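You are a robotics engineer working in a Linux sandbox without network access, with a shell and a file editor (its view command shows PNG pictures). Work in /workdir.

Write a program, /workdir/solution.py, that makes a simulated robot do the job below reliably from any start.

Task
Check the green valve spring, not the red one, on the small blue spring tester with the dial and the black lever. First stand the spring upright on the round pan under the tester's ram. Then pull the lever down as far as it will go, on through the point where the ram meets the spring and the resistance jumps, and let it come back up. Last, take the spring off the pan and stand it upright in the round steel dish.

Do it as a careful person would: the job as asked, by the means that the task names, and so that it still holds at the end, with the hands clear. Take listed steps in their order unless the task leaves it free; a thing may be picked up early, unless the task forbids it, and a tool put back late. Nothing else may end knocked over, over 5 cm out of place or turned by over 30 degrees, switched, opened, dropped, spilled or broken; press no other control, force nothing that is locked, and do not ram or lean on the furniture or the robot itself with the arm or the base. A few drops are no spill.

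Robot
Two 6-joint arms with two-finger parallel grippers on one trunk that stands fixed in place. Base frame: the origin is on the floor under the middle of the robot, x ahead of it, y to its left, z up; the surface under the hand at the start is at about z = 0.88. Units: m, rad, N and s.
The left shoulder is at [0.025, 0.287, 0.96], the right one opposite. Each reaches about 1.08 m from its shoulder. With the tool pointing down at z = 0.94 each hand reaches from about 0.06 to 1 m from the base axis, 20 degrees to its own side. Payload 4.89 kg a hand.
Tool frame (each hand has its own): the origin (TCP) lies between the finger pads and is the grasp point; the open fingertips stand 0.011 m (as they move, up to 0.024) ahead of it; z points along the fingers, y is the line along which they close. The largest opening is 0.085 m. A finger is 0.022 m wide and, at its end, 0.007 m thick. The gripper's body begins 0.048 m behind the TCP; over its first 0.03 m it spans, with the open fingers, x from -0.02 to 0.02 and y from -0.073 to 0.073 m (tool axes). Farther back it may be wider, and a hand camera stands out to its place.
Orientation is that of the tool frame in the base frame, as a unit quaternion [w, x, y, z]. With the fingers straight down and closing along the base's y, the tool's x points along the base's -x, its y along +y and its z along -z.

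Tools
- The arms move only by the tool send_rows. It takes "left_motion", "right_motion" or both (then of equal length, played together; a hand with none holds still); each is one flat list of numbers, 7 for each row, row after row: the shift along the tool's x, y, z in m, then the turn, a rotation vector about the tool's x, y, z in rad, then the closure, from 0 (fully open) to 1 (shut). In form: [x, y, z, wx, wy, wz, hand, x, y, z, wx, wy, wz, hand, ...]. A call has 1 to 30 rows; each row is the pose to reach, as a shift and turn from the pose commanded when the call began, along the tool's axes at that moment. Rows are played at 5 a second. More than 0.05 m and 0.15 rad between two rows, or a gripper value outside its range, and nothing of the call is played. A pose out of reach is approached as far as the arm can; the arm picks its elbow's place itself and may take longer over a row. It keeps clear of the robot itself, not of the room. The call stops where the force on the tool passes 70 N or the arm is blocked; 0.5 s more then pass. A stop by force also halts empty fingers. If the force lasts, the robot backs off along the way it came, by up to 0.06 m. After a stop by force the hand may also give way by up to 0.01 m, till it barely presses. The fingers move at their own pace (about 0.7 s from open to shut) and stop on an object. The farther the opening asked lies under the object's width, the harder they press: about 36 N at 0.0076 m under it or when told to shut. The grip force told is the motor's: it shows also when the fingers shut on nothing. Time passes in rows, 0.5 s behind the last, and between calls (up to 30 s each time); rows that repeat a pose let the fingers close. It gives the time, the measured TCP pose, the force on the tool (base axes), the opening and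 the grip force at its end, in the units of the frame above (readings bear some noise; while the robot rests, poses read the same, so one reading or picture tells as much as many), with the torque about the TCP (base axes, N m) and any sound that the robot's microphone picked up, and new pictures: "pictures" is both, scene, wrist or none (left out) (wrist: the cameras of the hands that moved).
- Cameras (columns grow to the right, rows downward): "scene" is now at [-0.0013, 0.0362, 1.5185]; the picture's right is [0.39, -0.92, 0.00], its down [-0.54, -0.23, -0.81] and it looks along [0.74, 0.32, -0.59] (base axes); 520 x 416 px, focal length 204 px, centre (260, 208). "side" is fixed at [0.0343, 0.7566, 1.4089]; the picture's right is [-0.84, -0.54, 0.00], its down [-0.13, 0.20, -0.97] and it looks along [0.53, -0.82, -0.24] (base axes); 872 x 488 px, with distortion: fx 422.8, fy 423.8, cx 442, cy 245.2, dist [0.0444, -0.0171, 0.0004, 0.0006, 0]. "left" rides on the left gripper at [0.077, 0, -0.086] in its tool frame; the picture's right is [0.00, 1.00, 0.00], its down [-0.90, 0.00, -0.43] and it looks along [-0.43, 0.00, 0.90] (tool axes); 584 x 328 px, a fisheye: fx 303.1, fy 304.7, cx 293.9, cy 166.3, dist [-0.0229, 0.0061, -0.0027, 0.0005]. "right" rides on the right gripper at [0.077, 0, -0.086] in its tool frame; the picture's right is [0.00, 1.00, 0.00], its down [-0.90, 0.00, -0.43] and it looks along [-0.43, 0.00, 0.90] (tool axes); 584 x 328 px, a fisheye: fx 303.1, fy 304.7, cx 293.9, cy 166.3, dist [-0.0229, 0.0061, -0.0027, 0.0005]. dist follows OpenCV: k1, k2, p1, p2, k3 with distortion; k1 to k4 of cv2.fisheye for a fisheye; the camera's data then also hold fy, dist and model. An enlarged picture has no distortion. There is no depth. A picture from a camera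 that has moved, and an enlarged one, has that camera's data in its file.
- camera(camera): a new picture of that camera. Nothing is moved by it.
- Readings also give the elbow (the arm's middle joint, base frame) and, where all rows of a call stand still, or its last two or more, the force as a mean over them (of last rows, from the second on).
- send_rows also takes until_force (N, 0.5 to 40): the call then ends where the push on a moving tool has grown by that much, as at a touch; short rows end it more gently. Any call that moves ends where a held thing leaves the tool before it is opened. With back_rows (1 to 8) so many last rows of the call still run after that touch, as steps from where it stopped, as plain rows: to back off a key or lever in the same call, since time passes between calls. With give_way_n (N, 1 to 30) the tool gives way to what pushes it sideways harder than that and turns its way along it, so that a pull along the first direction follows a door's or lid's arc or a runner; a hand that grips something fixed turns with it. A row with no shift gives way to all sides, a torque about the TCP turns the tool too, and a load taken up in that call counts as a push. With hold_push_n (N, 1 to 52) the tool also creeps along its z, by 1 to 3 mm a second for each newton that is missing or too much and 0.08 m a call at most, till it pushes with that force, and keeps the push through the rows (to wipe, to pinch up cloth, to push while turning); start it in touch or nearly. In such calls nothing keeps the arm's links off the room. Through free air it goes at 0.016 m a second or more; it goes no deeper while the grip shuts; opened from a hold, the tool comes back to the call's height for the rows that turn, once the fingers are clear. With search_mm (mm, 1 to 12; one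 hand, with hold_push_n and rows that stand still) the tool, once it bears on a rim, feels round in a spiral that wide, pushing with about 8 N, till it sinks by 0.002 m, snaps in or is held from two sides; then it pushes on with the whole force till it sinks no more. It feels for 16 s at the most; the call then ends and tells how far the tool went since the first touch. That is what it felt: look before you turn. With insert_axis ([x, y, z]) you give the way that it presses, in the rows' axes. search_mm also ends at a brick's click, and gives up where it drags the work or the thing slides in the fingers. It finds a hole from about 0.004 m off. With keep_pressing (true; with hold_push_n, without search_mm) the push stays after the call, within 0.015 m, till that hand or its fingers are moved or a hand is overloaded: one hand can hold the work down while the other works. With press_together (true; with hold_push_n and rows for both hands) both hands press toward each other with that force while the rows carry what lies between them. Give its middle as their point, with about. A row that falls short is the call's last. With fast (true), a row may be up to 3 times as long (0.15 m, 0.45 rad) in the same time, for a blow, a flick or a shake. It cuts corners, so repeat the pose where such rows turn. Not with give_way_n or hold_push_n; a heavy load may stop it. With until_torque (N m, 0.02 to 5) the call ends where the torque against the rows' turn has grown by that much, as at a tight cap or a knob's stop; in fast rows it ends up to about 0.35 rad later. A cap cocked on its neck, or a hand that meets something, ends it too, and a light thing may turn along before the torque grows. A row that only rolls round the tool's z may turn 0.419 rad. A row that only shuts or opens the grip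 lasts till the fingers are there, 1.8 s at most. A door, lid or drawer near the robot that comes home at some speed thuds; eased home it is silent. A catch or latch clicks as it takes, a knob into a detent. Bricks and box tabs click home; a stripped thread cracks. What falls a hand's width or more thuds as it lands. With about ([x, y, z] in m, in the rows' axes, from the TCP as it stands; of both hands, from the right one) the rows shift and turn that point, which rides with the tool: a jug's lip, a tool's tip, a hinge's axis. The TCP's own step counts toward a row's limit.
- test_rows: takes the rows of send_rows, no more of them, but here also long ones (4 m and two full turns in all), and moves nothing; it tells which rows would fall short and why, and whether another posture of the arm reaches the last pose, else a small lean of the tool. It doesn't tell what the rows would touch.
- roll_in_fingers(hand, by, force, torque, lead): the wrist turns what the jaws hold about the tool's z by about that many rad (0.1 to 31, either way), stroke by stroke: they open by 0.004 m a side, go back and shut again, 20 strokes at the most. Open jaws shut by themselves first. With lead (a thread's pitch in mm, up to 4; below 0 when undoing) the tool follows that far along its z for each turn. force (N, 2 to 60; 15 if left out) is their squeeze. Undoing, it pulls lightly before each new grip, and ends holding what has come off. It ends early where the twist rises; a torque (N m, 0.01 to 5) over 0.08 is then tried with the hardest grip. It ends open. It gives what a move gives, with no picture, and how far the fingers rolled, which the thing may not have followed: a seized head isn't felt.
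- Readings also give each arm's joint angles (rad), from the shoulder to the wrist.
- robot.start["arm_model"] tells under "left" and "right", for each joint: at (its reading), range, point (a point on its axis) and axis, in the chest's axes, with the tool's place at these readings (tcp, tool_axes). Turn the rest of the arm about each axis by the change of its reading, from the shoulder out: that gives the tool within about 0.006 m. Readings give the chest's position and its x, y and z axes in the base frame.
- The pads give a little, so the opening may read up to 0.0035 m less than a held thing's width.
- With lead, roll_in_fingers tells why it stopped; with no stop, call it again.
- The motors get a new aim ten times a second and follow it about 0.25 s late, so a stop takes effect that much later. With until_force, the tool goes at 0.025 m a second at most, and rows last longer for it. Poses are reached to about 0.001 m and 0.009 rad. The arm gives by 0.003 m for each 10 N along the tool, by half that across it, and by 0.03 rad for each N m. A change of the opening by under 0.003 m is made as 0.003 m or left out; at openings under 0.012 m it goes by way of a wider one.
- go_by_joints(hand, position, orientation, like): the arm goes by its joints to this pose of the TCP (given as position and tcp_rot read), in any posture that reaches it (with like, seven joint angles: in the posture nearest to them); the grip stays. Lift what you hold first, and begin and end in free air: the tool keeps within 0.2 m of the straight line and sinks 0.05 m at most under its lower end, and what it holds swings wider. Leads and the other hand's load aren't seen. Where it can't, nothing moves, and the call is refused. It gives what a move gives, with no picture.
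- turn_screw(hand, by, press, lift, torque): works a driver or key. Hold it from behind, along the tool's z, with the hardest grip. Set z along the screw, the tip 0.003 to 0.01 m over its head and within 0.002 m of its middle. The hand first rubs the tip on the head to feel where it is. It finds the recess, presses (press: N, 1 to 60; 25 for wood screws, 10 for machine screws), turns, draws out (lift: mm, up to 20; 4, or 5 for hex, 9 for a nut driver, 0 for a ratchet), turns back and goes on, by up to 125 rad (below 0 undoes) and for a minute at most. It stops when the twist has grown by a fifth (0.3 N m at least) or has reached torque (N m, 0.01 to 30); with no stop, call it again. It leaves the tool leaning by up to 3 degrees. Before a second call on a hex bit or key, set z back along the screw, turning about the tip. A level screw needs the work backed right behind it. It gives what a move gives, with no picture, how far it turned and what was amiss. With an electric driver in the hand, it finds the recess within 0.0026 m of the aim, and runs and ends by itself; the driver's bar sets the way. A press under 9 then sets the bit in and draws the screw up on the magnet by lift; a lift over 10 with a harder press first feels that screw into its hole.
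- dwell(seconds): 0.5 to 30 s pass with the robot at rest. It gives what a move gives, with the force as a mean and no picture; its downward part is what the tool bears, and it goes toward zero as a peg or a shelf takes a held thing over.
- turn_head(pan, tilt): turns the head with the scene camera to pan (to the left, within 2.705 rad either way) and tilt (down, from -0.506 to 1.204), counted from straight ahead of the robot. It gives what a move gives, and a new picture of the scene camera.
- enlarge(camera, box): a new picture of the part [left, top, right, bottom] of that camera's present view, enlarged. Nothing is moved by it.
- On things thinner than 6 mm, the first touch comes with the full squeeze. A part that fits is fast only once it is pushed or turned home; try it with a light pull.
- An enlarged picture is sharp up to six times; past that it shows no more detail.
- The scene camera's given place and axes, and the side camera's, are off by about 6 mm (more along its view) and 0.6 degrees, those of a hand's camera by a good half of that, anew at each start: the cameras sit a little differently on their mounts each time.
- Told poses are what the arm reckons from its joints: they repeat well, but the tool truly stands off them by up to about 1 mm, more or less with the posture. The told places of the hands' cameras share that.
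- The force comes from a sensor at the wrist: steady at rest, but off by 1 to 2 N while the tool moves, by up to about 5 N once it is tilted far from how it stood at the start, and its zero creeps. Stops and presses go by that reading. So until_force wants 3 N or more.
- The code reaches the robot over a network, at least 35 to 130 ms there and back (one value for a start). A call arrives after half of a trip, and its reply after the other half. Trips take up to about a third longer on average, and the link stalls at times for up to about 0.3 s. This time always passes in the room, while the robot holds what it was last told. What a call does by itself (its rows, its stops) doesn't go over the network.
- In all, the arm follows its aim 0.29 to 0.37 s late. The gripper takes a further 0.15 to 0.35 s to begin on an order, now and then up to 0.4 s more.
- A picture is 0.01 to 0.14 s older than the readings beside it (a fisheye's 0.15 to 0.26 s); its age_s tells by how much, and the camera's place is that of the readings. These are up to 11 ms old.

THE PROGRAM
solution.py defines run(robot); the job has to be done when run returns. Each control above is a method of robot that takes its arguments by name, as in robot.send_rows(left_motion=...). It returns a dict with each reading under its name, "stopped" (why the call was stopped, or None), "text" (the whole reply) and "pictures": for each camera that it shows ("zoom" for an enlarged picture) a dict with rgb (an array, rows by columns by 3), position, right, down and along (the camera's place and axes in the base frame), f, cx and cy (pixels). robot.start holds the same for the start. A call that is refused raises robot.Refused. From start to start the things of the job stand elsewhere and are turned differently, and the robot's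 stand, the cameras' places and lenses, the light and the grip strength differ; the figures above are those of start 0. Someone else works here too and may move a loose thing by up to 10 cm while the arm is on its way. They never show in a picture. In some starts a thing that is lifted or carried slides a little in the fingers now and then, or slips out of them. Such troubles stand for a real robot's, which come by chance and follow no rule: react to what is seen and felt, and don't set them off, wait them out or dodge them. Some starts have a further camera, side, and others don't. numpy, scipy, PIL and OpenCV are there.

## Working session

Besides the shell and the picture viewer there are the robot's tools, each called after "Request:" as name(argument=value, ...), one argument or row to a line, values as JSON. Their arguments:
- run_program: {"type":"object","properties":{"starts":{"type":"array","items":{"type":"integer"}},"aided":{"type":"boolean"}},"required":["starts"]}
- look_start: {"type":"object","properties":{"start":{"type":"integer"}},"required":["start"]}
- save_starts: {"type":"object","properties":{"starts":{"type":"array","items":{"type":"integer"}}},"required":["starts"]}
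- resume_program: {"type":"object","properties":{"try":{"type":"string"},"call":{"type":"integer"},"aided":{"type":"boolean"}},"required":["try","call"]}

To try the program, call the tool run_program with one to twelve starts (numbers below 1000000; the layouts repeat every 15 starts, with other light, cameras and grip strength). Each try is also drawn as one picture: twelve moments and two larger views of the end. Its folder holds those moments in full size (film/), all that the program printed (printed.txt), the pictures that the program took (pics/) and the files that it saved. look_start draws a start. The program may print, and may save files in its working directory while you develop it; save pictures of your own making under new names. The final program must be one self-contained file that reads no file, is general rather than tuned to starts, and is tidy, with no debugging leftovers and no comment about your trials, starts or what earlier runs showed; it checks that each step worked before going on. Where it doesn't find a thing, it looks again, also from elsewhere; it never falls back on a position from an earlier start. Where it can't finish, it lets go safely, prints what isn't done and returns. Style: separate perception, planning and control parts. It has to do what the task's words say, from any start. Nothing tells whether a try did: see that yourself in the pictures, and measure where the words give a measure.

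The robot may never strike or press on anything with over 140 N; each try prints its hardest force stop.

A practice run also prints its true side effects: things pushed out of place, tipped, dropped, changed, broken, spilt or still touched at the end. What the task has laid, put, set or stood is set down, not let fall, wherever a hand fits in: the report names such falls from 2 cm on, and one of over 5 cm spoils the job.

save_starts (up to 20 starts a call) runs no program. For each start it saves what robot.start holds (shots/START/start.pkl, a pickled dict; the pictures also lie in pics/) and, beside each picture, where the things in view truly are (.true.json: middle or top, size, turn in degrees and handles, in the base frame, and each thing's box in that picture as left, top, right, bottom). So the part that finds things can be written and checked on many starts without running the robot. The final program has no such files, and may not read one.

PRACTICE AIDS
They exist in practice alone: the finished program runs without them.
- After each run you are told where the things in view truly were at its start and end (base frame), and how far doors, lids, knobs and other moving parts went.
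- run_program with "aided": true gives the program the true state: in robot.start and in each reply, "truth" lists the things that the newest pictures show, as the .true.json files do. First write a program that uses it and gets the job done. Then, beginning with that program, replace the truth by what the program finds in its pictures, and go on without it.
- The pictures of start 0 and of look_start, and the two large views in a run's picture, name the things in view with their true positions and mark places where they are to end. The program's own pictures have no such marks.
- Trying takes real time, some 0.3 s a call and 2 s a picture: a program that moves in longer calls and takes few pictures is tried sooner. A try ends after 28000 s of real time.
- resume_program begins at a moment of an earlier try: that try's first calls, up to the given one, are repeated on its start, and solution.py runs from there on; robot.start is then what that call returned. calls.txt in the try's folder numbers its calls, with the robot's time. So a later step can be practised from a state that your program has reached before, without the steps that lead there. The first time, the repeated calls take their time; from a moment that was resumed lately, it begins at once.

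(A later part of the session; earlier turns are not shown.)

```bash
cd /workdir && cat src/d_planning.py; cat dev/debug.py; cat lg.sh dbg.sh; cat dev/util.py dev/show.py
```

```text
# ======================================================================================
# Planning
# ======================================================================================

JOINTS = [0, 1, 3, 4, 5, 6]  # of the seven readings, the six that move
WRIST_SINGULAR = 0.3
HANDLE_WIDTH = 2 * LEVER_HANDLE.radius
HANDLE_OPENING = 0.056
PLAYS = (0.022, 0.01)  # how much wider than the spring the fingers open: as a rule, and if cramped
LEAST_GAP = 0.0035
TRAVEL_GAP = 0.022
LIFT = 0.005
PARKED = np.array([-0.15, -0.15, 0.85, 0.7, 1.57, -0.15])


def swing(axis, a, b, value, sign):
    """An angle about the axis that turns a till its product with b has the given value."""
    fixed = dot(axis, a) * dot(axis, b)
    cosine, sine = dot(a, b) - fixed, dot(np.cross(a, b), axis)
    with np.errstate(invalid="ignore"):
        return np.arctan2(sine, cosine) + sign * np.arccos((value - fixed) / np.hypot(cosine, sine))


class Arm:
    """Kinematics of an arm with three parallel middle joints, and balls along its links."""

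    def __init__(self, model, chest):
        self.zero = np.array(model["at"])[JOINTS]
        self.limits = np.array(model["range"])[JOINTS].T
        self.points = apply(chest, np.array(model["point"])[JOINTS])
        self.axes = unit(np.array(model["axis"])[JOINTS] @ chest[:3, :3].T)
        tool_turn = Rotation.from_matrix(np.array(model["tool_axes"]).T).as_matrix()
        self.tool_zero = chest @ pose_of(model["tcp"], tool_turn)
        base, shoulder, elbow, first, second, flange = self.points
        self.wrist = second + self.axes[4] * ((flange - second) @ self.axes[4])
        self.branch = min(product((1, -1), repeat=2), key=lambda branch: min(
            np.nan_to_num(np.abs(self._solve(self.tool_zero, flip, branch) - self.zero).sum(), nan=99)
            for flip in (1, -1)))
        inward = self.axes[1] * ((shoulder - elbow) @ self.axes[1])
        rods = [(0, base, base - 0.1 * Z, 0.075), (1, shoulder, elbow + inward, 0.062),
                (2, elbow + inward, elbow, 0.062), (2, elbow, first, 0.05),
                (3, first - 0.03 * unit(second - first), second, 0.048),
                (4, second - 0.03 * unit(self.wrist - second), self.wrist, 0.048),
                (4, self.wrist - 0.03 * unit(flange - self.wrist), (self.wrist + flange) / 2, 0.046)]
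        balls = [(link, centre, radius) for link, start, end, radius in rods for centre
                 in np.linspace(start, end, int(np.linalg.norm(end - start) / 0.04) + 2)]
        balls += [(5, centre, radius) for centre, radius
                  in zip(apply(self.tool_zero, HAND_BALLS.centres), HAND_BALLS.radii)]
        self.ball_links, self.ball_centres, self.ball_radii = map(np.array, zip(*balls))

    def _links(self, angles):
        links = [np.eye(4)]
        for point, axis, angle in zip(self.points, self.axes, np.moveaxis(angles - self.zero, -1, 0)):
            axes = turn(axis, angle)
            links.append(links[-1] @ pose_of(point - axes @ point, axes))
        return np.stack(links[1:], -3)

    def tool(self, angles):
        return self._links(angles)[..., 5, :, :] @ self.tool_zero

    def balls(self, angles):
        links = self._links(angles)[..., self.ball_links, :, :]
        return rotate(links[..., :3, :3], self.ball_centres) + links[..., :3, 3]

    def _solve(self, poses, flip, branch):
        p, w = self.points, self.axes
        moved = poses @ inverse(self.tool_zero)
        wrist = apply(moved, [self.wrist])[..., 0, :] - p[0]
        first = swing(w[0], w[1], wrist, w[1] @ (self.wrist - p[0]), branch[0])
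        rest = turn(w[0], -first) @ moved[..., :3, :3]
        fifth = swing(w[4], w[5], w[1], (rest @ w[5]) @ w[1], flip)
        middle = angle_about(w[1], turn(w[4], fifth) @ w[5], rest @ w[5])
        sixth = angle_about(w[5], w[4], turn(w[4], -fifth) @ turn(w[1], -middle) @ rest @ w[4])
        reach = (p[0] - p[1] + rotate(turn(w[0], -first), wrist)
                 - turn(w[1], middle) @ (self.wrist - p[3]))
        upper, lower = p[2] - p[1], p[3] - p[2]
        third = swing(w[2], lower, upper, (dot(reach, reach) - upper @ upper - lower @ lower) / 2,
                      branch[1])
        second = angle_about(w[1], upper + turn(w[2], third) @ lower, reach)
        fourth = (middle - second - third * (w[1] @ w[2])) * (w[1] @ w[3])
        angles = self.zero + np.stack([first, second, third, fourth, fifth, sixth], -1)
        return self.limits.mean(0) + wrap(angles - self.limits.mean(0))

    def solve(self, poses, flip):
        """Joint angles for tool poses, with the wrist flipped either way; NaN out of reach."""
        return self._solve(poses, flip, self.branch)

    def flip_of(self, angles):
        return min((1, -1), key=lambda flip: np.nan_to_num(
            effort(angles, self.solve(self.tool(angles), flip)), nan=99))

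    def slack(self, angles):
        """How far (rad) the arm is from a joint's stop, a straight elbow or a straight wrist."""
        room = np.minimum(angles - self.limits[0], self.limits[1] - angles).min(-1) - 0.1
        room = np.minimum(room, np.minimum(angles[..., 2], np.abs(angles[..., 4])) - WRIST_SINGULAR)
        return np.nan_to_num(room, nan=-1)

    def follows(self, angles):
        """The least slack along paths of joint angles; below zero where a path jumps."""
        smooth = np.abs(np.diff(angles, axis=-2)).max((-1, -2)) < 0.6
        return np.where(smooth, self.slack(angles).min(-1), -1)


def joint_line(start, end):
    return np.linspace(start, end, int(effort(start, end) / 0.025) + 2)[1:]


def effort(start, end):
    return np.abs(end - start) @ [1, 1, 1, 0.5, 0.5, 0.3]


def grip_on_spring(pitch, height, setback, roll=0):
    """The tool's pose in the spring's frame."""
    axes = tool_axes(0, pitch * DEG) @ turn(Z, roll * DEG)
    return pose_of(height * Z - setback * axes[:, 2], axes)


def grip_width(held):
    return SPRING_LENGTH if is_held_by_ends(held) else 2 * COIL_RADIUS


def lying_at(spot, headings=np.arange(12) * 30 * DEG):
    """Poses of a spring that lies on a spot of the bench."""
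    axes = turn(Z, headings) @ turn(Y, np.pi / 2)
    return pose_of(spot + SPRING_RADIUS * Z - axes[:, :, 2] * SPRING_LENGTH / 2, axes)


STANDING_GRIPS = [grip_on_spring(*values) for values in (
    (23, 0.023, 0.008), (20, 0.028, 0.008), (27, 0.022, 0.01),
    (35, 0.028, 0.006), (50, 0.028, 0.006), (65, 0.028, 0.006), (90, 0.028, 0.006))]
RIGHTING_GRIPS = [grip_on_spring(pitch, 0.025, 0.0145, roll)
                  for pitch, roll in ((21, 0), (27, 0), (35, 0), (45, 0), (48, 180), (60, 180))]
TOPPLING_GRIPS = [UPSIDE_DOWN @ grip for grip in RIGHTING_GRIPS]
SHIFTING_GRIPS = ([grip_on_spring(0, SPRING_LENGTH / 2, 0.0135, roll) for roll in (0, 90, 180, 270)]
                  + RIGHTING_GRIPS[::2] + TOPPLING_GRIPS[::2]
                  + [grip_on_spring(0, SPRING_LENGTH / 2, 0.019, roll) @ pose_of(aside * X)
                     for roll, aside in product((90, 270), (-0.011, 0.011))])
# Ways out of a grip: lift first, then back along the tool, back on the level, and up.
APPROACHES = ((LIFT, 0.08, 0, 0.03), (LIFT, 0, 0.12, 0), (0.055, 0.06, 0, 0), (0.065, 0.025, 0, 0))
ROUND_ABOUT = pose_of(axes=turn(Z, np.arange(36) * 10 * DEG))


@dataclass
class Way:
    """Straight legs from a hover pose in free air, by a corner, to a pose at work."""
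    poses: np.ndarray
    angles: np.ndarray  # at the hover pose
    opening: float
    worth: float


@dataclass
class Transfer:
    """How to take the spring, and the spring poses that it then goes to."""
    pick: Way
    goals: np.ndarray
    worth: float
    direct: bool = False


class Planner:
    """Finds poses and paths for one arm that keep clear of the world and of the robot."""

    def __init__(self, world, arm, angles, other_arm, held=None, failed=()):
        self.world, self.arm, self.angles, self.held, self.failed = world, arm, angles, held, failed
        self.fixed = world.obstacles()
        self.robot = [other_arm, *TRUNK]
        self.lever = [Group(world.tester @ lever_swing(world.lever), TESTER_LEVER)]
        self.spring = [] if world.green is None else [Group(world.green, [SPRING])]

    # ---- Gaps -------------------------------------------------------------------------

    def hand_gap(self, poses, opening, solids):
        return nearest(solids, apply(poses, hand_points(round(opening, 3)))).min(-1)

    def load_gap(self, poses, held):
        points = apply(poses @ held, SPRING.skin(0.012))
        return nearest(self.fixed + self.lever, points).min(-1)

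    def arm_gap(self, angles):
        arm, links = self.arm, self.arm.ball_links
        centres, radii = arm.balls(angles), arm.ball_radii
        beyond_elbow = (links >= 2) & (links < 5)
        room = nearest(self.fixed + self.lever + self.spring, centres[..., beyond_elbow, :])
        gaps = [room - radii[beyond_elbow],
                nearest(self.robot, centres[..., links >= 2, :]) - radii[links >= 2] - 0.03]
        for inner, outer, spare in ((links <= 2, links == 5, 0.018), (links <= 1, links >= 3, 0.033)):
            spans = np.linalg.norm(centres[..., inner, None, :] - centres[..., None, outer, :], axis=-1)
            gaps.append((spans - radii[inner, None] - radii[outer]).min(-1) - spare)
        return np.concatenate(gaps, -1).min(-1)

    def travel_gap(self, angles, opening):
        poses = self.arm.tool(angles)
        gap = np.minimum(self.arm_gap(angles),
                         self.hand_gap(poses, opening, self.fixed + self.lever + self.spring))
        return gap if self.held is None else np.minimum(gap, self.load_gap(poses, self.held) + 0.005)

    # ---- Travel through free air ------------------------------------------------------

    def _leave(self, angles, offset):
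        """Joint angles along a straight shift of the tool, or None."""
        start = self.arm.tool(angles)
        poses = line(start, shifted(start, offset), 0.012)
        path = np.vstack([angles, self.arm.solve(poses, self.arm.flip_of(angles))])
        return path if self.arm.follows(path) > -0.08 else None

    def _detours(self, goal):
        back = -self.world.tester[:3, 0]
        offsets = [rise * Z + retreat * back for rise, retreat in
                   ((0, 0), (0.04, 0), (0, 0.06), (0.08, 0.04), (0.15, 0), (0.15, 0.1), (0.25, 0.1))]
        outs = [self._leave(self.angles, offset) for offset in offsets]
        ins = [self._leave(goal, offset) for offset in offsets]
        pairs = sorted(product(range(len(offsets)), repeat=2), key=sum)
        pairs = [(outs[i], ins[j][::-1]) for i, j in pairs if outs[i] is not None and ins[j] is not None]
        yield joint_line(self.angles, goal)
        for out, back_in in pairs:
            yield np.vstack([out, joint_line(out[-1], back_in[0]), back_in])
        chance = np.random.default_rng(0)
        for _ in range(150 if pairs else 0):
            out, back_in = pairs[chance.integers(len(pairs))]
            via = (out[-1] + back_in[0]) / 2 + chance.normal(0, [0.3, 0.3, 0.4, 0.8, 0.8, 0.8])
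            via = np.clip(via, self.arm.limits[0] + 0.3, self.arm.limits[1] - 0.3)
            if abs(via[4]) > WRIST_SINGULAR:
                yield np.vstack([out, joint_line(out[-1], via), joint_line(via, back_in[0]), back_in])

    def travel(self, goal, opening):
        """A path of joint angles to the goal and the gap at each of its steps, or None."""
        ends = np.array([self.angles, goal])
        end_gaps, end_places = self.travel_gap(ends, opening), self.arm.tool(ends)[:, :3, 3]
        for path in self._detours(goal):
            spans = np.linalg.norm(self.arm.tool(path)[:, None, :3, 3] - end_places, axis=-1)
            needed = np.minimum((end_gaps - 0.002 + 0.05 * spans).min(1), TRAVEL_GAP)
            needed[np.abs(path[:, 4]) < WRIST_SINGULAR] = 0.03
            if np.all(self.travel_gap(path[::8], opening) > needed[::8]):
                gaps = self.travel_gap(path, opening)
                if np.all(gaps > needed):
                    return path, gaps
        return None

    def viewpoints(self, target, heading, pitch, distance):
        """Joint angles from which the hand's camera sees a target, nearest to the wish first."""
        changes = lattice(np.arange(-60, 61, 12), [-12, 0, 12, 24], [-0.06, 0, 0.06])
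        wishes = changes + [heading, pitch, distance]
        axes = self.world.tester[:3, :3] @ tool_axes(wishes[:, 0] * DEG, (wishes[:, 1] - 22) * DEG)
        eyes = target - wishes[:, 2:] * rotate(axes, turn(Y, -22 * DEG) @ Z)
        poses = pose_of(eyes - axes @ HAND_CAMERA[:3, 3], axes)
        found = []
        for flip in (1, -1):
            angles = self.arm.solve(poses, flip)
            usable = self.arm.slack(angles) > 0.05
            angles, miss = angles[usable], np.abs(changes[usable]) @ [1 / 12, 1 / 8, 10]
            clear = self.travel_gap(angles, FULL_OPENING) > 0.04 if usable.any() else usable[:0]
            costs = miss + 0.3 * effort(self.angles, angles) + 3 * (angles[:, 4] > 0)
            found += zip(costs[clear], angles[clear])
        return [angles for _, angles in sorted(found, key=lambda pair: pair[0])[:4]]

    # ---- Taking and setting down the spring -------------------------------------------

    def stances(self, springs, grip, play):
        """The tool poses with that grip on any of the springs: poses, flips and gaps."""
        finals = (springs[:, None] @ ROUND_ABOUT @ grip).reshape(-1, 4, 4)
        finals = finals[(np.abs(finals[:, 2, 1]) < 0.1) & (finals[:, 2, 2] < -0.1)]
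        slack = np.stack([self.arm.slack(self.arm.solve(finals, flip)) for flip in (1, -1)], -1)
        gaps = np.where(slack.max(-1) > 0, np.inf, 0)
        width = grip_width(inverse(grip))
        for opening, solid in product((width + play, width), self.fixed + self.lever):
            left = gaps > LEAST_GAP
            gaps[left] = np.minimum(gaps[left], self.hand_gap(finals[left], opening, [solid]))
        rows, sides = np.nonzero((slack > 0) & (gaps > LEAST_GAP)[:, None])
        return finals[rows], 1 - 2 * sides, gaps[rows]

    def way_to(self, stances, opening, start, held=None):
        """The best way to any of the stances, to take the spring or to set it down."""
        finals, flips, gaps = (np.repeat(values, len(APPROACHES), axis=0) for values in stances)
        lift, back, level_back, rise = np.tile(APPROACHES, (len(stances[0]), 1)).T[..., None]
        corners = lift * Z
        hovers = corners + rise * Z - finals[:, :3, 2] * (back + level_back * (X + Y))
        shifts = np.concatenate([np.linspace(hovers, corners, 8, axis=1),
                                 corners[:, None] * [[0.7], [0.4], [0]]], 1)
        poses = shifted(finals[:, None], shifts)
        angles = self.arm.solve(poses, flips[:, None])
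        slack = self.arm.follows(angles)
        bonus = (0.01 * np.minimum(slack, 0.3) - 0.001 * effort(start, angles[:, 0])
                 - 0.004 * (angles[:, 0, 4] * start[4] < 0) - 0.001 * (lift[:, 0] > 0.06)
< truncated lines 285-311 >
...choices, PLAYS))
        return next(filter(None, ways), None)

    def transfer(self, spring, goals, grips, plays=PLAYS):
        """The best way to take the spring that also lets it be set down at a goal, or None."""
        options = []
        for play, grip in product(plays, grips):
            if len(options) >= (3 if play == plays[0] else 1):
                break
            held = inverse(grip)
            picks = self.stances(spring[None], grip, play)
            puts = self.stances(goals if len(picks[0]) else goals[:0], grip, plays[0])
            pick = len(puts[0]) and self.way_to(picks, grip_width(held) + play, self.angles)
            put = pick and self.way_to(puts, grip_width(held) + plays[0], pick.angles, held)
            if put:
                options.append(Transfer(pick, goals, pick.worth + put.worth))
        return max(options, key=lambda option: option.worth, default=None)

    def free_spots(self, near):
        """Places on the bench with room all round, best first."""
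        spots = apply(self.world.tester, lattice(np.arange(-0.3, -0.1, 0.02),
                                                 np.arange(-0.3, 0.3, 0.02), [0]))
        others = [solid for solid in self.fixed if not isinstance(solid, Box)]
        room = np.minimum(nearest(others, spots + 0.02 * Z), 0.11)
        worth = (room + np.minimum(self.world.clutter.elbow_room(spots), 0.08)
                 - 0.1 * np.linalg.norm(spots - near, axis=1))
        worth[(room < 0.045) | (self.world.clutter.elbow_room(spots) < 0.04)] = -np.inf
        chosen = []
        while worth.max() > -np.inf and len(chosen) < 4:
            chosen.append(spots[worth.argmax()])
            worth[np.linalg.norm(spots - chosen[-1], axis=1) < 0.06] = -np.inf
        return chosen

    def next_transfer(self, goals):
        """The move that brings the spring to a goal, or else nearer to it by way of the bench."""
        spring = self.world.green
        standing, lying = is_upright(spring), abs(spring[2, 2]) < 0.5
        grips = STANDING_GRIPS if standing else RIGHTING_GRIPS if lying else []
        direct = self.transfer(spring, goals, grips, PLAYS[:1])
        if direct:
            return replace(direct, direct=True)
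        stands = pose_of(np.reshape(self.free_spots(spring[:3, 3]), (-1, 3)))
        for stand in stands:
            step = self.transfer(spring, stand[None], grips)
            if step and self.transfer(stand, goals, STANDING_GRIPS[::2], PLAYS[:1]):
                return step
        for stand in () if standing else stands:
            lies = [lie for lie in lying_at(stand[:3, 3])[::2]
                    if self.transfer(lie, stand[None], RIGHTING_GRIPS[2:3], PLAYS[:1])]
            step = lies and self.transfer(spring, np.array(lies),
                                          SHIFTING_GRIPS if lying else TOPPLING_GRIPS)
            if step:
                return step
        return None

    # ---- The lever --------------------------------------------------------------------

    def way_to_lever(self):
        """A grip on the handle that the arm can keep all through the lever's travel, or None."""
        handle = pose_of(PIVOT + 0.176 * LEVER_REST,
                         np.column_stack([np.cross(np.cross(-Y, LEVER_REST), -LEVER_REST),
                                          np.cross(-Y, LEVER_REST), -LEVER_REST]))
        sweep = self.world.tester @ lever_swing(np.linspace(0, LEVER_TRAVEL + 4 * DEG, 12))
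        options = []
        for roll, lean, side, flip in product(np.arange(-90, 91, 30), (-65, -50, -35, -20, 20, 35, 50, 65),
                                              (0, np.pi), (1, -1)):
            grip = handle @ pose_of(axes=turn(Z, roll * DEG) @ turn(Y, lean * DEG) @ turn(Z, side))
            grip = grip @ pose_of(-0.002 * Z)
            final = self.world.tester @ lever_swing(self.world.lever) @ grip
            approach = final @ pose_of(np.linspace(-0.08, 0, 5)[:, None] * Z)
            angles = [self.arm.solve(poses, flip) for poses in (approach, sweep @ grip)]
            slack = min(self.arm.follows(path) for path in angles)
            if slack < 0 or self.hand_gap(approach, HANDLE_OPENING, self.lever).min() < LEAST_GAP:
                continue
            gap = min(self.hand_gap(np.vstack([approach, sweep @ grip]), HANDLE_OPENING,
                                    self.fixed + self.spring).min(),
                      self.arm_gap(np.vstack(angles)).min())
            if gap > 0.01:
                worth = (min(gap, 0.03) + 0.05 * min(slack, 0.3) - 0.00015 * abs(roll)
                         - 0.0001 * abs(abs(lean) - 50) - 0.001 * effort(self.angles, angles[0][0]))
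                worth -= 0.01 * sum(np.abs(angles[0][-1] - failed).max() < 0.2 for failed in self.failed)
                options.append(Way(approach[::2], angles[0][0], HANDLE_OPENING, worth))
        return max(options, key=lambda way: way.worth, default=None)


def pan_goals(world):
    return (world.tester @ pose_of(PAN_SEAT.end))[None]


def is_on_pan(world):
    foot = apply(inverse(world.tester), [world.green[:3, 3]])[0]
    return is_upright(world.green) and np.linalg.norm(foot - PAN_SEAT.end) < 0.009


def is_in_dish(world):
    offset = world.green[:2, 3] - world.dish[:2]
    return is_upright(world.green) and np.linalg.norm(offset) < DISH_FLOOR_RADIUS - SPRING_RADIUS


def dish_goals(world):
    offsets = np.vstack([0 * X, 0.012 * turn(Z, np.arange(6) * 60 * DEG)[:, :, 0]])
    return pose_of(world.dish + DISH_FLOOR * Z + offsets)




# ---- dev-only tracing ----
import pickle as _pk, time as _time, traceback as _tb
np.set_printoptions(precision=4, suppress=True, linewidth=170)
_S = dict(views=[], truth={}, job=None, n=0)
def _log(*a):
    j = _S['job']; print('[%3d %5.1f]' % (_S['n'], j.hand.readings['clock'] if j else 0), *a)
def _wrap(cls, name, after=None, before=None):
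    f = getattr(cls, name)
    def g(self, *a, **k):
        if before: before(self, *a, **k)
        t = _time.process_time(); r = f(self, *a, **k)
        if after: after(self, r, _time.process_time() - t, *a, **k)
        return r
    setattr(cls, name, g)
class _Robot:
    def __init__(s, r): s._r = r; s.start = r.start; s.Refused = r.Refused
    def __getattr__(s, n):
        f = getattr(s._r, n)
        def g(**k):
            _S['n'] += 1; rep = f(**k)
            if rep.get('pictures'): _S['last_truth'] = rep.get('truth')
            if rep.get('stopped'): _log('STOP', rep['stopped'][:90])
            return rep
        return g
def _view_after(self, v, t, camera, box, *hand):
    v.n = _S['n']; v.truth = _S.get('last_truth') or []; j = _S['job']
    _S['views'].append(dict(n=v.n, camera=camera, wide=box is None, rgb=cv2.imencode('.png', v.rgb)[1], told=v.told, focal=v.focal, centre=v.centre, fisheye=v.fisheye, truth=v.truth, tool=j.hand.pose, opening=j.hand.opening, held=j.held, mount=self.mounts[camera].copy(), tester=j.world and j.world.tester, dish=j.world and j.world.dish))
_wrap(Eyes, '_view', _view_after)
def _err(v, name, p, key):
    c = [(p - np.array(t[key])) * 1e3 for t in getattr(v, 'truth', []) if t['name'] == name]
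    return min(c, key=np.linalg.norm).round(1) if c else p.round(3)
_upd = World.update
def _update(self, v, holding=False):
    d, r = self.dish, self.reds; ok = _upd(self, v, holding)
    _log(' see#%d' % getattr(v, 'n', -1), v.camera, 'G', (_err(v, 'valve spring', apply(self.green, [.017 * Z])[0], 'centre'), round(float(self.green[2, 2]))) if ok else '-',
         'R', _err(v, 'valve spring', apply(self.reds[-1], [.017 * Z])[0], 'centre') if self.reds is not r else '-', 'D', _err(v, 'parts dish', self.dish + .014 * Z, 'top') if self.dish is not d else '-')
    return ok
World.update = _update
def _way(w): 
    if w is None: return None
    f = w.poses[-1]; return 'at %s z %s y %s open %.0f worth %.1f q5 %.1f' % (f[:3, 3].round(3), f[:3, 2].round(2), f[:3, 1].round(2), w.opening * 1e3, w.worth * 1e3, w.angles[4])
_wrap(Planner, 'next_transfer', lambda s, r, t, *a: _log('transfer %.1fs' % t, r and (_way(r.pick), r.direct)))
_wrap(Planner, 'way_to_unload', lambda s, r, t, *a: _log('unload %.1fs' % t, _way(r)))
_wrap(Planner, 'way_to_lever', lambda s, r, t, *a: _log('lever %.1fs' % t, _way(r)))
_wrap(Planner, 'travel', lambda s, r, t, goal, *a: _log('travel %.1fs' % t, goal.round(2), r and (len(r[0]), round(float(r[1].min()), 3))))
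def _survey(s, r, t):
    tr = [x for v in s.views for x in getattr(v, 'truth', []) if x['name'] == 'spring tester pan']; T = s.world.tester
    _log('survey', r, s.hand.name, 'tester', ((T[:3, 3] - [*tr[0]['top'][:2], .88]) * 1e3).round(1) if tr else T[:3, 3], 'yaw %.2f' % (np.arctan2(T[1, 0], T[0, 0]) / DEG), 'mount', s.eyes.mounts[s.hand.name])
_wrap(Job, 'survey', _survey)
def _held(s): 
    h = s.held; tr = [(apply(inverse(s.hand.pose), [t['centre']])[0] * 1e3).round(1) for t in _S.get('last_truth') or [] if t['name'] == 'valve spring']
    return 'c %s pitch %.1f' % ((apply(h, [.017 * Z])[0] * 1e3).round(1), np.arctan2(-h[2, 2], h[0, 2]) / DEG) + ' true %s' % tr[:1]
_wrap(Job, 'grip_stays', lambda s, r, t: _log('grip', r, _held(s), 'w', s.hand.opening))
_wrap(Hand, 'feel', lambda s, r, t, goal, **k: _log('feel', r, 'left %.1f' % ((s.pose[2, 3] - goal[2, 3]) * 1e3), 'F', s.force, 'T', s.torque))
_wrap(Hand, 'clasp', lambda s, r, t, w: _log('clasp', r, s.opening, s._reading('finger_force'), 'F', s.force))
_wrap(LeverStroke, 'turn_to', lambda s, r, t, *a: _log('  aim %.1f is %.1f' % (s.aim / DEG, s.angle / DEG), s.load.round(1), 'T', s.hand.torque, s.hand.opening))
_fl = find_lever
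def find_lever(*a):
    r = _fl(*a); _log('lever at', r and round(r / DEG, 1)); return r
_fm = fit_hand_mount
def fit_hand_mount(*a):
    r = _fm(*a); _log('pads', r[0][:3] * 1e3, round(r[1], 2)); return r
_fo = find_spring_by_outline
def find_spring_by_outline(*a):
    r = _fo(*a); _log('by outline', r is not None); return r
_fh = find_held_spring
def find_held_spring(*a):
    r = _fh(*a)
    if r is None: _log('HELD NOT SEEN')
    return r
_mv = Hand.play
def _move(s, poses, *a, **k):
    goal = poses[-1] if len(poses) else None
    try: _mv(s, poses, *a, **k)
    except Setback: _log('move miss', difference(s.pose, goal), s.force, s.angles, ''); raise
Hand.play = _move
_init = Job.__init__
def _job(self, robot): _init(self, robot); _S['job'] = self
Job.__init__ = _job
_run = run
def run(robot):
    try: _run(_Robot(robot))
    except Exception: _tb.print_exc(file=__import__('sys').stdout)
    finally:
        _pk.dump(_S['views'], open('views.pkl', 'wb')); _log('END'); print(' ' * 1500)
#!/bin/sh
# lg.sh run_start from to
f=/workdir/runs/$1/log.txt; [ -f $f ] || f=/workdir/runs/$1/printed.txt
grep -v '^ *$' $f | grep -v '  aim\|travel\|^Setback: stopped\|move miss' | grep -v '^left_\|^right_\|^chest\|^head' | sed -e 's/array//g; s/stopped in row [0-9]* //; s/; the comm.*//; s/ true \[\]//; s/ R \[[^]]*\]/ R/; s/ D \[[^]]*\]/ D/; s/ [RD] -//g; s/  */ /g; s/ see#[0-9]*//; s/(right hand): //; s/(left hand): //' | cut -c1-${4:-125} | sed -n "${2:-1},${3:-60}p"
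#!/bin/sh
cd /workdir && ./build.sh && cat dev/sol.py dev/debug.py > solution.py && python3 -c "import solution" && rm -rf __pycache__
import json,pickle,glob,time,sys,os
import sol
from sol import *
np.set_printoptions(precision=4,suppress=True,linewidth=170)
def pic(path):
    d=json.load(open(path[:-4]+'.json')); d['rgb']=cv2.imread(path)[...,::-1].copy(); return d
def hand_parts(p,opening=0.085):
    v=View(p,'x'); tool=v.told@inverse(HAND_CAMERA)
    return [apply(tool,b.skin(0.02)) for b in finger_boxes(opening)]
def truth(s):
    th={}
    for f in glob.glob(f'/workdir/shots/{s%15}/pics/*.true.json'):
        for t in json.load(open(f))['things']: th[t['name']]=t
    t=th['spring tester pan']; T=pose_of([*t['top'][:2],.88],turn(Z,(t['yaw']+90)*DEG))
    return T,np.array([*th['valve spring']['centre'][:2],.88]),np.array([*th['parts dish']['top'][:2],.88])
def draw(view,pose,outline,im=None,col=(0,255,0)):
    im=view.rgb[...,::-1].copy() if im is None else im
    o=outline(apply(inverse(pose),[view.eye])[0])
    for u in view.project(apply(pose,o[:,:3])):
        if np.all(np.abs(u)<5000): cv2.circle(im,tuple((u*16).astype(int)),20,col,-1,cv2.LINE_AA,4)
    return im
def sheet(ims,cols,out='/workdir/v/a.png',size=None):
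    if size: ims=[cv2.resize(i,None,fx=size/max(i.shape[:2]),fy=size/max(i.shape[:2]),interpolation=cv2.INTER_AREA) for i in ims]
    h=max(i.shape[0] for i in ims); w=max(i.shape[1] for i in ims); M=np.zeros((-(-len(ims)//cols)*h,cols*w,3),np.uint8)
    for k,i in enumerate(ims): M[k//cols*h:k//cols*h+i.shape[0],k%cols*w:k%cols*w+i.shape[1]]=i
    cv2.imwrite(out,M)
def mapsim(v):
    m=v.maps; cols=np.array([[255,80,0],[0,255,0],[0,0,255],[0,130,160],[255,255,255],[110,0,110],[0,0,0]],float)
    return np.clip(m@cols,0,255).astype(np.uint8)
def start(s): return pickle.load(open(f'/workdir/shots/{s}/start.pkl','rb'))
def arms(d):
    chest=pose_of(d['chest position'],np.array(d['chest axes']).T); return {n:Arm(d['arm_model'][n],chest) for n in('left','right')}
def scene_world(s):
    d=start(s); T,g,di=truth(s); v=View(d['pictures']['scene'],'scene'); mounts={'scene':np.zeros(6)}
    fit_outline([v],tester_outline,lambda x:T,[1.],[.025,.015,.008,.005],mounts)
    w=World(T); w.update(v); w.dish=di; w.green=pose_of(g); w.clutter=Clutter(T,[(v,w.clouds())]); return d,w,v
def views(run):
    out={}
    for d in pickle.load(open(glob.glob(f'/workdir/runs/{run}*/views.pkl')[0],'rb')):
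        R=d['told'][:3,:3]; p=dict(rgb=cv2.imdecode(d['rgb'],1),right=R[:,0],down=R[:,1],along=R[:,2],position=d['told'][:3,3],f=d['focal'][0],fy=d['focal'][1],cx=d['centre'][0]+.5,cy=d['centre'][1]+.5)
        if d['fisheye'] is not None: p.update(dist=d['fisheye'],model='fisheye')
        v=View(p,d['camera'],d['mount'],*(() if d['camera']=='scene' else (d['tool'],d['opening']))); v.d=d; out[d['n']]=v
    return out
def label(im,t): im=np.ascontiguousarray(im); cv2.putText(im,str(t),(5,30),0,1,(0,255,255),2); return im
def greens(v): return [np.array(t['centre']) for t in v.d['truth'] if t['name']=='valve spring']
def run_world(run,upto=None):
    V=views(run); ns=sorted(V); k=next(i for i in range(3,len(ns)) if V[ns[i]].camera!='scene' and np.any(V[ns[i]].d['mount'])); v1=V[ns[k]]
    T=v1.d['tester']; mounts={v1.camera:v1.d['mount'],'scene':np.zeros(6)}
    S=[V[ns[1]]]+[V[n] for n in ns[2:k] if V[n].d['wide']]
    fit_outline([V[ns[0]]],tester_outline,lambda x:T,[1.],[.015,.008,.005,.003],ms:={'scene':np.zeros(6)}); mounts.update(ms); w=World(T)
    for v in sorted(S,key=lambda v:v.camera!='scene'): v.remount(mounts[v.camera]); w.update(v)
    w.clutter=Clutter(T,[(v,w.clouds()) for v in S]); return w,V
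from util import *
ims=[]
for a in sys.argv[2:]:
    r,ns=a.split(':'); V=views(r)
    for n in ns.split(','):
        ims.append(label(V[int(n)].rgb[...,::-1],r[-2:]+':'+n))
c=int(sys.argv[1]); sheet(ims,c,size=min(584,1500//c))
```

```bash
cd /workdir && sed -n 225,270p src/d_planning.py; ./lg.sh 016_start16 1 200 | sed -n 30,110p; ls runs | tail -20
```

```text
    def travel(self, goal, opening):
        """A path of joint angles to the goal and the gap at each of its steps, or None."""
        ends = np.array([self.angles, goal])
        end_gaps, end_places = self.travel_gap(ends, opening), self.arm.tool(ends)[:, :3, 3]
        for path in self._detours(goal):
            spans = np.linalg.norm(self.arm.tool(path)[:, None, :3, 3] - end_places, axis=-1)
            needed = np.minimum((end_gaps - 0.002 + 0.05 * spans).min(1), TRAVEL_GAP)
            needed[np.abs(path[:, 4]) < WRIST_SINGULAR] = 0.03
            if np.all(self.travel_gap(path[::8], opening) > needed[::8]):
                gaps = self.travel_gap(path, opening)
                if np.all(gaps > needed):
                    return path, gaps
        return None

    def viewpoints(self, target, heading, pitch, distance):
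        """Joint angles from which the hand's camera sees a target, nearest to the wish first."""
        changes = lattice(np.arange(-60, 61, 12), [-12, 0, 12, 24], [-0.06, 0, 0.06])
        wishes = changes + [heading, pitch, distance]
        axes = self.world.tester[:3, :3] @ tool_axes(wishes[:, 0] * DEG, (wishes[:, 1] - 22) * DEG)
        eyes = target - wishes[:, 2:] * rotate(axes, turn(Y, -22 * DEG) @ Z)
        poses = pose_of(eyes - axes @ HAND_CAMERA[:3, 3], axes)
        found = []
        for flip in (1, -1):
            angles = self.arm.solve(poses, flip)
            usable = self.arm.slack(angles) > 0.05
            angles, miss = angles[usable], np.abs(changes[usable]) @ [1 / 12, 1 / 8, 10]
            clear = self.travel_gap(angles, FULL_OPENING) > 0.04 if usable.any() else usable[:0]
            costs = miss + 0.3 * effort(self.angles, angles) + 3 * (angles[:, 4] > 0)
            found += zip(costs[clear], angles[clear])
        return [angles for _, angles in sorted(found, key=lambda pair: pair[0])[:4]]

    # ---- Taking and setting down the spring -------------------------------------------

    def stances(self, springs, grip, play):
        """The tool poses with that grip on any of the springs: poses, flips and gaps."""
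        finals = (springs[:, None] @ ROUND_ABOUT @ grip).reshape(-1, 4, 4)
        finals = finals[(np.abs(finals[:, 2, 1]) < 0.1) & (finals[:, 2, 2] < -0.1)]
        slack = np.stack([self.arm.slack(self.arm.solve(finals, flip)) for flip in (1, -1)], -1)
        gaps = np.where(slack.max(-1) > 0, np.inf, 0)
        width = grip_width(inverse(grip))
        for opening, solid in product((width + play, width), self.fixed + self.lever):
            left = gaps > LEAST_GAP
            gaps[left] = np.minimum(gaps[left], self.hand_gap(finals[left], opening, [solid]))
        rows, sides = np.nonzero((slack > 0) & (gaps > LEAST_GAP)[:, None])
        return finals[rows], 1 - 2 * sides, gaps[rows]
[ 87 151.8] right G (([ 0.753, -0.05 , 0.984]), 1)
[ 87 151.8] transfer 1.5s ('at [ 0.746 -0.052 0.998] z [ 0.93 0.16 -0.34] y [ 0.17 -0.98 0. ] open 56 worth 8.8 q5 -1.8', Tru
[ 90 158.8] right G (([ 0.754, -0.051, 0.984]), 1)
[ 92 163.3] right G (([ 0.754, -0.05 , 0.984]), 1)
[ 95 168.4] right G (([ 0.753, -0.05 , 0.984]), 1)
[ 96 172.2] clasp True 0.0355 31.7 F [-0.4 1.3 -0.8]
[ 99 175.4] STOP the held thing left the tool
[101 180.1] right G -
[102 180.1] right G - R D
[103 180.1] scene G - D
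[105 184.8] right G (([ 0.601, -0.117, 0.9 ]), 0) R D
[107 187.3] right G (([ 0.605, -0.116, 0.9 ]), 0) R
[107 187.3] transfer 1.0s ('at [ 0.606 -0.13 0.913] z [-0.03 0.45 -0.89] y [-1. -0.06 0. ] open 56 worth 2.1 q5 1.1', True)
[112 201.4] right G (([ 0.598, -0.111, 0.9 ]), 0) R
[112 201.4] transfer 3.2s ('at [ 0.605 -0.113 0.914] z [-0.02 0.17 -0.98] y [-0.99 -0.11 -0. ] open 70 worth 13.4 q5 1.4', Fa
[115 209.1] right G (([ 0.608, -0.117, 0.9 ]), 0)
[115 209.1] transfer 2.1s ('at [ 0.609 -0.134 0.912] z [-0.05 0.57 -0.82] y [-1. -0.09 0. ] open 56 worth 8.4 q5 1.0', True)
[118 215.8] right G (([ 0.598, -0.106, 0.9 ]), 0) D
[118 215.8] transfer 3.0s ('at [ 0.605 -0.108 0.914] z [-0.01 0.17 -0.98] y [-1. -0.04 -0. ] open 70 worth 13.3 q5 1.4', Fals
[121 223.8] right G (([ 0.607, -0.117, 0.9 ]), 0)
[121 223.8] transfer 1.7s ('at [ 0.608 -0.133 0.912] z [-0.06 0.57 -0.82] y [-0.99 -0.11 0. ] open 56 worth 8.4 q5 1.0', True
[124 229.9] right G (([ 0.597, -0.107, 0.9 ]), 0) D
[124 229.9] transfer 2.9s ('at [ 0.605 -0.108 0.914] z [-0.01 0.17 -0.98] y [-1. -0.09 -0. ] open 70 worth 13.3 q5 1.4', Fals
[127 237.6] right G (([ 0.608, -0.117, 0.9 ]), 0) D
[127 237.6] transfer 1.9s ('at [ 0.61 -0.133 0.912] z [-0.07 0.57 -0.82] y [-0.99 -0.12 0. ] open 56 worth 8.5 q5 1.0', True)
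[130 244.0] right G (([ 0.601, -0.109, 0.9 ]), 0) D
[130 244.0] transfer 3.3s ('at [ 0.609 -0.11 0.914] z [-0.04 0.17 -0.98] y [-0.98 -0.21 -0. ] open 70 worth 13.3 q5 1.4', Fal
[133 252.2] right G (([ 0.608, -0.117, 0.9 ]), 0)
[133 252.2] transfer 1.9s ('at [ 0.609 -0.133 0.912] z [-0.04 0.57 -0.82] y [-1. -0.07 0. ] open 56 worth 8.4 q5 1.0', True)
[136 258.8] right G (([ 0.595, -0.106, 0.9 ]), 0) D
[136 258.8] transfer 2.9s ('at [ 0.603 -0.108 0.914] z [-0.01 0.17 -0.98] y [-1. -0.04 -0. ] open 70 worth 13.2 q5 1.4', Fals
[139 266.9] right G (([ 0.608, -0.117, 0.9 ]), 0) D
[139 266.9] transfer 1.6s ('at [ 0.608 -0.133 0.912] z [-0.02 0.57 -0.82] y [-1. -0.03 0. ] open 56 worth 6.4 q5 1.0', True)
[142 273.2] right G (([ 0.602, -0.106, 0.9 ]), 0) D
[142 273.2] transfer 3.0s ('at [ 0.61 -0.108 0.914] z [-0.01 0.17 -0.98] y [-1. -0.06 -0. ] open 70 worth 13.2 q5 1.4', False
[145 281.1] right G (([ 0.607, -0.117, 0.9 ]), 0) D
[145 281.1] transfer 1.7s ('at [ 0.609 -0.133 0.912] z [-0.06 0.57 -0.82] y [-1. -0.1 0. ] open 56 worth 8.4 q5 1.0', True)
[148 286.8] right G (([ 0.603, -0.109, 0.9 ]), 0) D
[148 286.8] transfer 3.4s ('at [ 0.61 -0.111 0.914] z [-0.02 0.17 -0.98] y [-0.99 -0.12 -0. ] open 70 worth 13.3 q5 1.4', Fal
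[151 295.3] right G (([ 0.607, -0.116, 0.9 ]), 0) D
[151 295.3] transfer 1.8s ('at [ 0.609 -0.133 0.912] z [-0.06 0.57 -0.82] y [-0.99 -0.11 0. ] open 56 worth 8.4 q5 1.0', True
[154 301.7] right G (([ 0.597, -0.107, 0.9 ]), 0) D
[154 301.7] transfer 3.1s ('at [ 0.605 -0.109 0.914] z [-0.01 0.17 -0.98] y [-1. -0.08 -0. ] open 70 worth 13.3 q5 1.4', Fals
[157 309.8] right G (([ 0.608, -0.117, 0.9 ]), 0)
[157 309.8] transfer 1.6s ('at [ 0.61 -0.133 0.912] z [-0.07 0.57 -0.82] y [-0.99 -0.11 0. ] open 56 worth 8.5 q5 1.0', True)
[160 315.8] right G (([ 0.597, -0.107, 0.9 ]), 0) D
[160 315.8] transfer 3.6s ('at [ 0.604 -0.108 0.914] z [-0.02 0.17 -0.98] y [-0.99 -0.14 -0. ] open 70 worth 13.3 q5 1.4', Fa
[163 324.6] right G (([ 0.607, -0.117, 0.9 ]), 0)
[163 324.6] transfer 1.9s ('at [ 0.609 -0.133 0.912] z [-0.05 0.57 -0.82] y [-1. -0.09 0. ] open 56 worth 8.4 q5 1.0', True)
[166 331.1] right G (([ 0.597, -0.106, 0.9 ]), 0)
[166 331.1] transfer 3.1s ('at [ 0.604 -0.108 0.914] z [-0.01 0.17 -0.98] y [-1. -0.08 -0. ] open 70 worth 13.3 q5 1.4', Fals
[169 339.3] right G (([ 0.608, -0.117, 0.9 ]), 0)
[169 339.3] transfer 1.8s ('at [ 0.61 -0.133 0.912] z [-0.06 0.57 -0.82] y [-0.99 -0.11 0. ] open 56 worth 8.4 q5 1.0', True)
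[172 345.6] right G (([ 0.597, -0.106, 0.9 ]), 0)
[172 345.6] transfer 3.5s ('at [ 0.605 -0.108 0.914] z [-0.01 0.17 -0.98] y [-1. -0.08 -0. ] open 70 worth 13.3 q5 1.4', Fals
[175 354.4] right G (([ 0.607, -0.117, 0.9 ]), 0)
[175 354.4] transfer 2.1s ('at [ 0.609 -0.133 0.912] z [-0.07 0.57 -0.82] y [-0.99 -0.12 0. ] open 56 worth 8.4 q5 1.0', True
[178 361.0] right G (([ 0.596, -0.111, 0.9 ]), 0)
[178 361.0] transfer 3.3s ('at [ 0.603 -0.113 0.914] z [-0.02 0.17 -0.98] y [-0.99 -0.13 -0. ] open 70 worth 13.3 q5 1.4', Fa
[181 369.4] right G (([ 0.608, -0.117, 0.9 ]), 0) D
[181 369.4] transfer 1.8s ('at [ 0.609 -0.133 0.912] z [-0.05 0.57 -0.82] y [-1. -0.1 0. ] open 56 worth 8.5 q5 1.0', True)
[184 376.0] right G (([ 0.597, -0.107, 0.9 ]), 0) D
[184 376.0] transfer 3.1s ('at [ 0.604 -0.109 0.914] z [-0.01 0.17 -0.98] y [-1. -0.08 -0. ] open 70 worth 13.3 q5 1.4', Fals
[187 384.1] right G (([ 0.607, -0.117, 0.9 ]), 0)
[187 384.1] transfer 1.8s ('at [ 0.609 -0.133 0.912] z [-0.07 0.57 -0.82] y [-0.99 -0.12 0. ] open 56 worth 8.4 q5 1.0', True
[190 390.5] right G (([ 0.597, -0.106, 0.9 ]), 0) D
[190 390.5] transfer 3.6s ('at [ 0.604 -0.108 0.914] z [-0.02 0.17 -0.98] y [-0.99 -0.11 -0. ] open 70 worth 13.3 q5 1.4', Fa
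[193 399.1] right G (([ 0.607, -0.117, 0.9 ]), 0)
[193 399.1] transfer 1.7s ('at [ 0.609 -0.134 0.912] z [-0.05 0.57 -0.82] y [-1. -0.09 0. ] open 56 worth 8.4 q5 1.0', True)
[196 405.2] right G (([ 0.597, -0.106, 0.9 ]), 0) D
Stopped: too many setbacks. Not done: stand the spring in the dish; take the hand away
[197 411.6] END
014_start13
014_start3
014_start5
014_start6
014_start7
015_start13
015_start3
015_start5
015_start6
015_start7
015_start8
016_start10
016_start11
016_start12
016_start14
016_start15
016_start16
016_start17
016_start19
016_start9
```

```bash
cd /workdir/dev && python3 show.py 4 016_start16:112,115,118,121 016_start17:61,66,69,72
```

```text
(no output)
```

View /workdir/v/a.png

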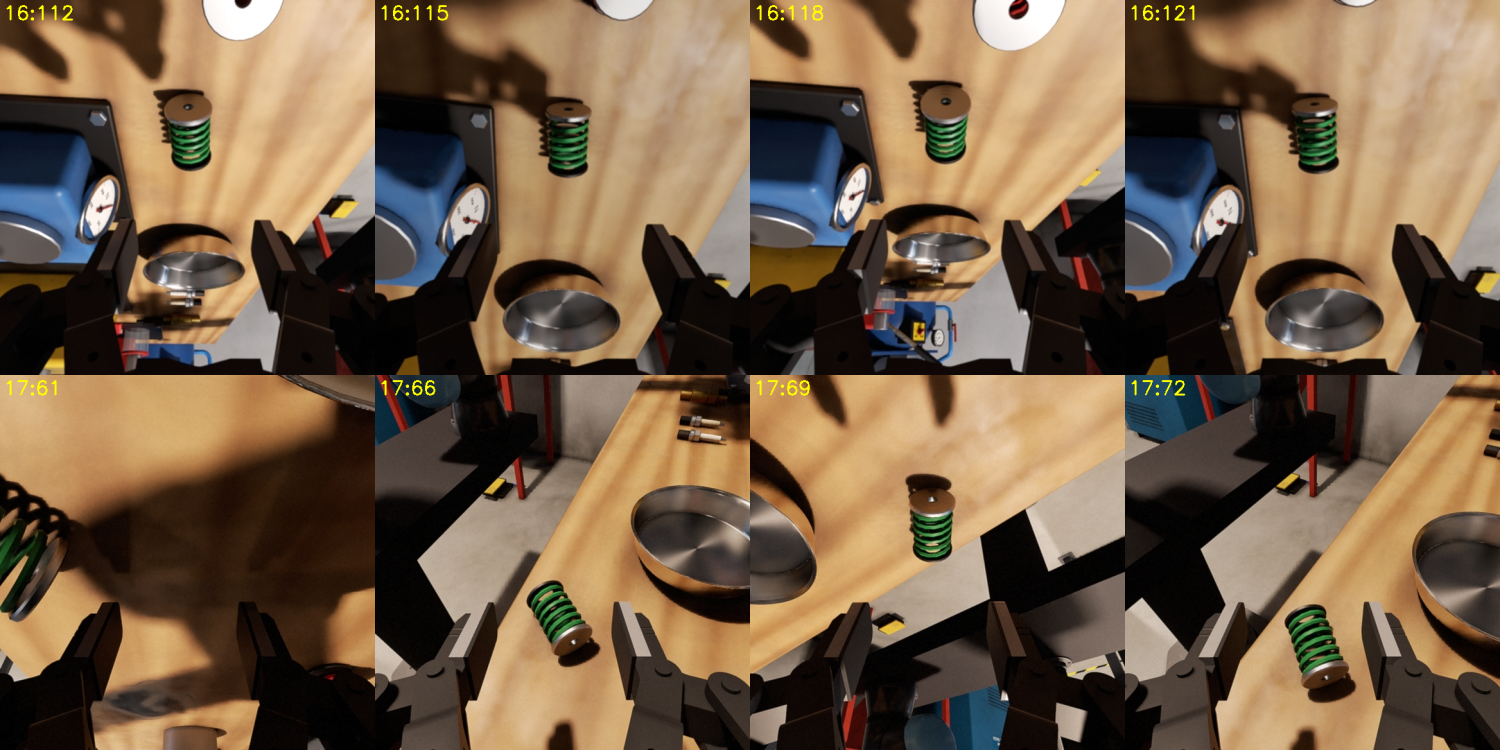

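```bash
cd /workdir && ./lg.sh 016_start17 14 52 170; cat dev/s6.py dev/s7.py
```

```text
[ 27 34.4] right G (([ 0.573, -0.129, 0.9 ]), 1) D
[ 30 40.4] right G (([ 0.574, -0.129, 0.9 ]), 1)
[ 31 43.0] clasp True 0.0356 40.9 F [-1.8 -1.8 0.9]
[ 35 48.0] right G - R D
[ 35 48.0] grip True c [-6.7 0. 12.3] pitch 21.8 w 0.0356
[ 35 48.0] unload 0.1s at [ 0.749 -0.054 0.996] z [ 0.71 0.6 -0.37] y [ 0.64 -0.77 0. ] open 56 worth 10.0 q5 -1.0
[ 37 51.8] right G -
[ 37 51.8] grip True c [-6.4 0. 12.5] pitch 21.8 w 0.0356
[ 39 55.5] right G -
[ 39 55.5] grip False c [-21. 0. 15.7] pitch 22.4 w 0.0356
[ 40 58.9] unload 0.2s at [ 0.55 -0.192 0.926] z [ 0.8 0.46 -0.38] y [ 0.5 -0.87 0. ] open 56 worth 16.0 q5 -0.9
[ 42 61.2] right G - R
[ 42 61.2] grip True c [-23.3 0. 18.3] pitch 20.5 w 0.0356
[ 44 64.1] right G - R
[ 44 64.1] grip True c [-23.6 0. 18.2] pitch 20.4 w 0.0356
[ 46 67.2] STOP the force on the tool changed by as much as was asked; the 
[ 47 70.0] STOP the held thing left the tool
Setback on the way back: the held thing left the tool
Setback: the spring is no longer in the fingers
[ 50 73.9] right G (([ 0.553, -0.171, 0.901]), 0) R
[ 52 77.0] right G (([ 0.551, -0.17 , 0.901]), 0) R D
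[ 52 77.0] transfer 0.4s ('at [ 0.55 -0.157 0.915] z [ 0.02 -0.36 -0.93] y [1. 0.06 0. ] open 56 worth 2.6 q5 1.9', True)
[ 56 89.4] right G (([ 0.555, -0.168, 0.901]), 0) R
[ 58 92.4] right G (([ 0.555, -0.168, 0.901]), 0)
[ 61 98.2] right G (([ 0.483, -0.122, 0.9 ]), 1)
[ 64 104.2] transfer 1.1s ('at [ 0.485 -0.129 0.909] z [-0.32 0.86 -0.39] y [0.94 0.34 0. ] open 56 worth 8.9 q5 0.7', True)
[ 66 110.0] right G (([ 0.479, -0.115, 0.901]), 0) D
[ 66 110.0] transfer 0.4s ('at [ 0.488 -0.123 0.915] z [-0.27 0.23 -0.93] y [-0.65 -0.76 0. ] open 56 worth 8.8 q5 1.3', True)
[ 69 121.1] right G (([ 0.466, -0.102, 0.9 ]), 1)
[ 69 121.1] transfer 0.9s ('at [ 0.47 -0.108 0.909] z [-0.46 0.8 -0.39] y [0.87 0.5 0. ] open 56 worth 9.3 q5 0.7', True)
[ 72 131.8] right G (([ 0.48 , -0.114, 0.901]), 0)
[ 72 131.8] transfer 0.4s ('at [ 0.49 -0.123 0.915] z [-0.27 0.24 -0.93] y [-0.67 -0.75 0. ] open 56 worth 9.0 q5 1.3', True)
[ 75 142.1] right G (([ 0.469, -0.105, 0.9 ]), 1)
[ 75 142.1] transfer 1.2s ('at [ 0.473 -0.111 0.909] z [-0.46 0.8 -0.39] y [0.87 0.5 0. ] open 56 worth 9.3 q5 0.7', True)
[ 78 153.3] right G (([ 0.48 , -0.114, 0.901]), 0) D
[ 78 153.3] transfer 0.4s ('at [ 0.489 -0.123 0.915] z [-0.27 0.24 -0.93] y [-0.67 -0.75 0. ] open 56 worth 9.0 q5 1.3', True)
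[ 81 163.4] right G (([ 0.469, -0.105, 0.9 ]), 1)
[ 81 163.4] transfer 0.9s ('at [ 0.473 -0.111 0.909] z [-0.46 0.8 -0.39] y [0.87 0.5 0. ] open 56 worth 9.3 q5 0.7', True)
[ 84 174.4] right G (([ 0.48 , -0.114, 0.901]), 0)
from util import *
LY={'014_start5':143,'011_start3':33,'011_start5':120}
out=[]
for run in sorted(os.path.basename(os.path.dirname(f)) for f in glob.glob('/workdir/runs/*/views.pkl')):
    if run[:3] in('012','013'): continue
    V=views(run); last=[v.d for v in V.values() if v.d['tester'] is not None][-1]
    for n,v in V.items():
        d=v.d
        if d['held'] is not None or d['tester'] is None or not np.any(d['mount']): continue
        w=World(d['tester'],dish=d['dish']); t=time.time(); c=spring_candidates(v,GREEN,w.tester,w.supports())
        out.append(dict(run=run,n=n,cam=v.camera,wide=d['wide'],c=c,truth=greens(v),lying=n>=LY.get(run,1e9),t=time.time()-t))
pickle.dump(out,open('cands.pkl','wb')); print(len(out),np.mean([o['t'] for o in out]))
from util import *
D=pickle.load(open('cands.pkl','rb'))
def right(o,c):
    p=c[0]; 
    if o['lying']!=(abs(p[2,2])<.5) or p[2,2]<-.5: return False
    return True
for p,e,up in product((0,.5,1),(0.1,),(0,.15,.3)):
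    bad=[o for o in D if o['c'] and not right(o,max(o['c'],key=lambda c:c[2]*(c[1]+e)**p*(1+up*is_upright(c[0]))))]
    print(p,e,up,'wrong upright',sum(not o['lying'] for o in bad),'wrong lying',sum(o['lying'] for o in bad))
L=lambda c:c[2]*(c[1]+.1)**.5*(1+.15*is_upright(c[0]))
for o in D:
    if not o['c']: continue
    good=[L(c) for c in o['c'] if right(o,c)]; bad=[L(c) for c in o['c'] if not right(o,c)]
    r=max(good,default=0)/max(bad,default=.01)
    b=max([c for c in o['c'] if right(o,c)] or o['c'],key=L); err=min([(apply(b[0],[.017*Z])[0]-t)*1e3 for t in o['truth']],key=np.linalg.norm,default=np.zeros(3))
    if r<1.15 or o['lying'] or np.linalg.norm(err[:2])>4: print(o['run'],o['n'],o['cam'],'W'*o['wide'],'L'*o['lying'],'%.2f'%r,err.round(1),[(round(c[0][2,2]),round(c[1],2),round(float(c[2]),2)) for c in o['c']])
```

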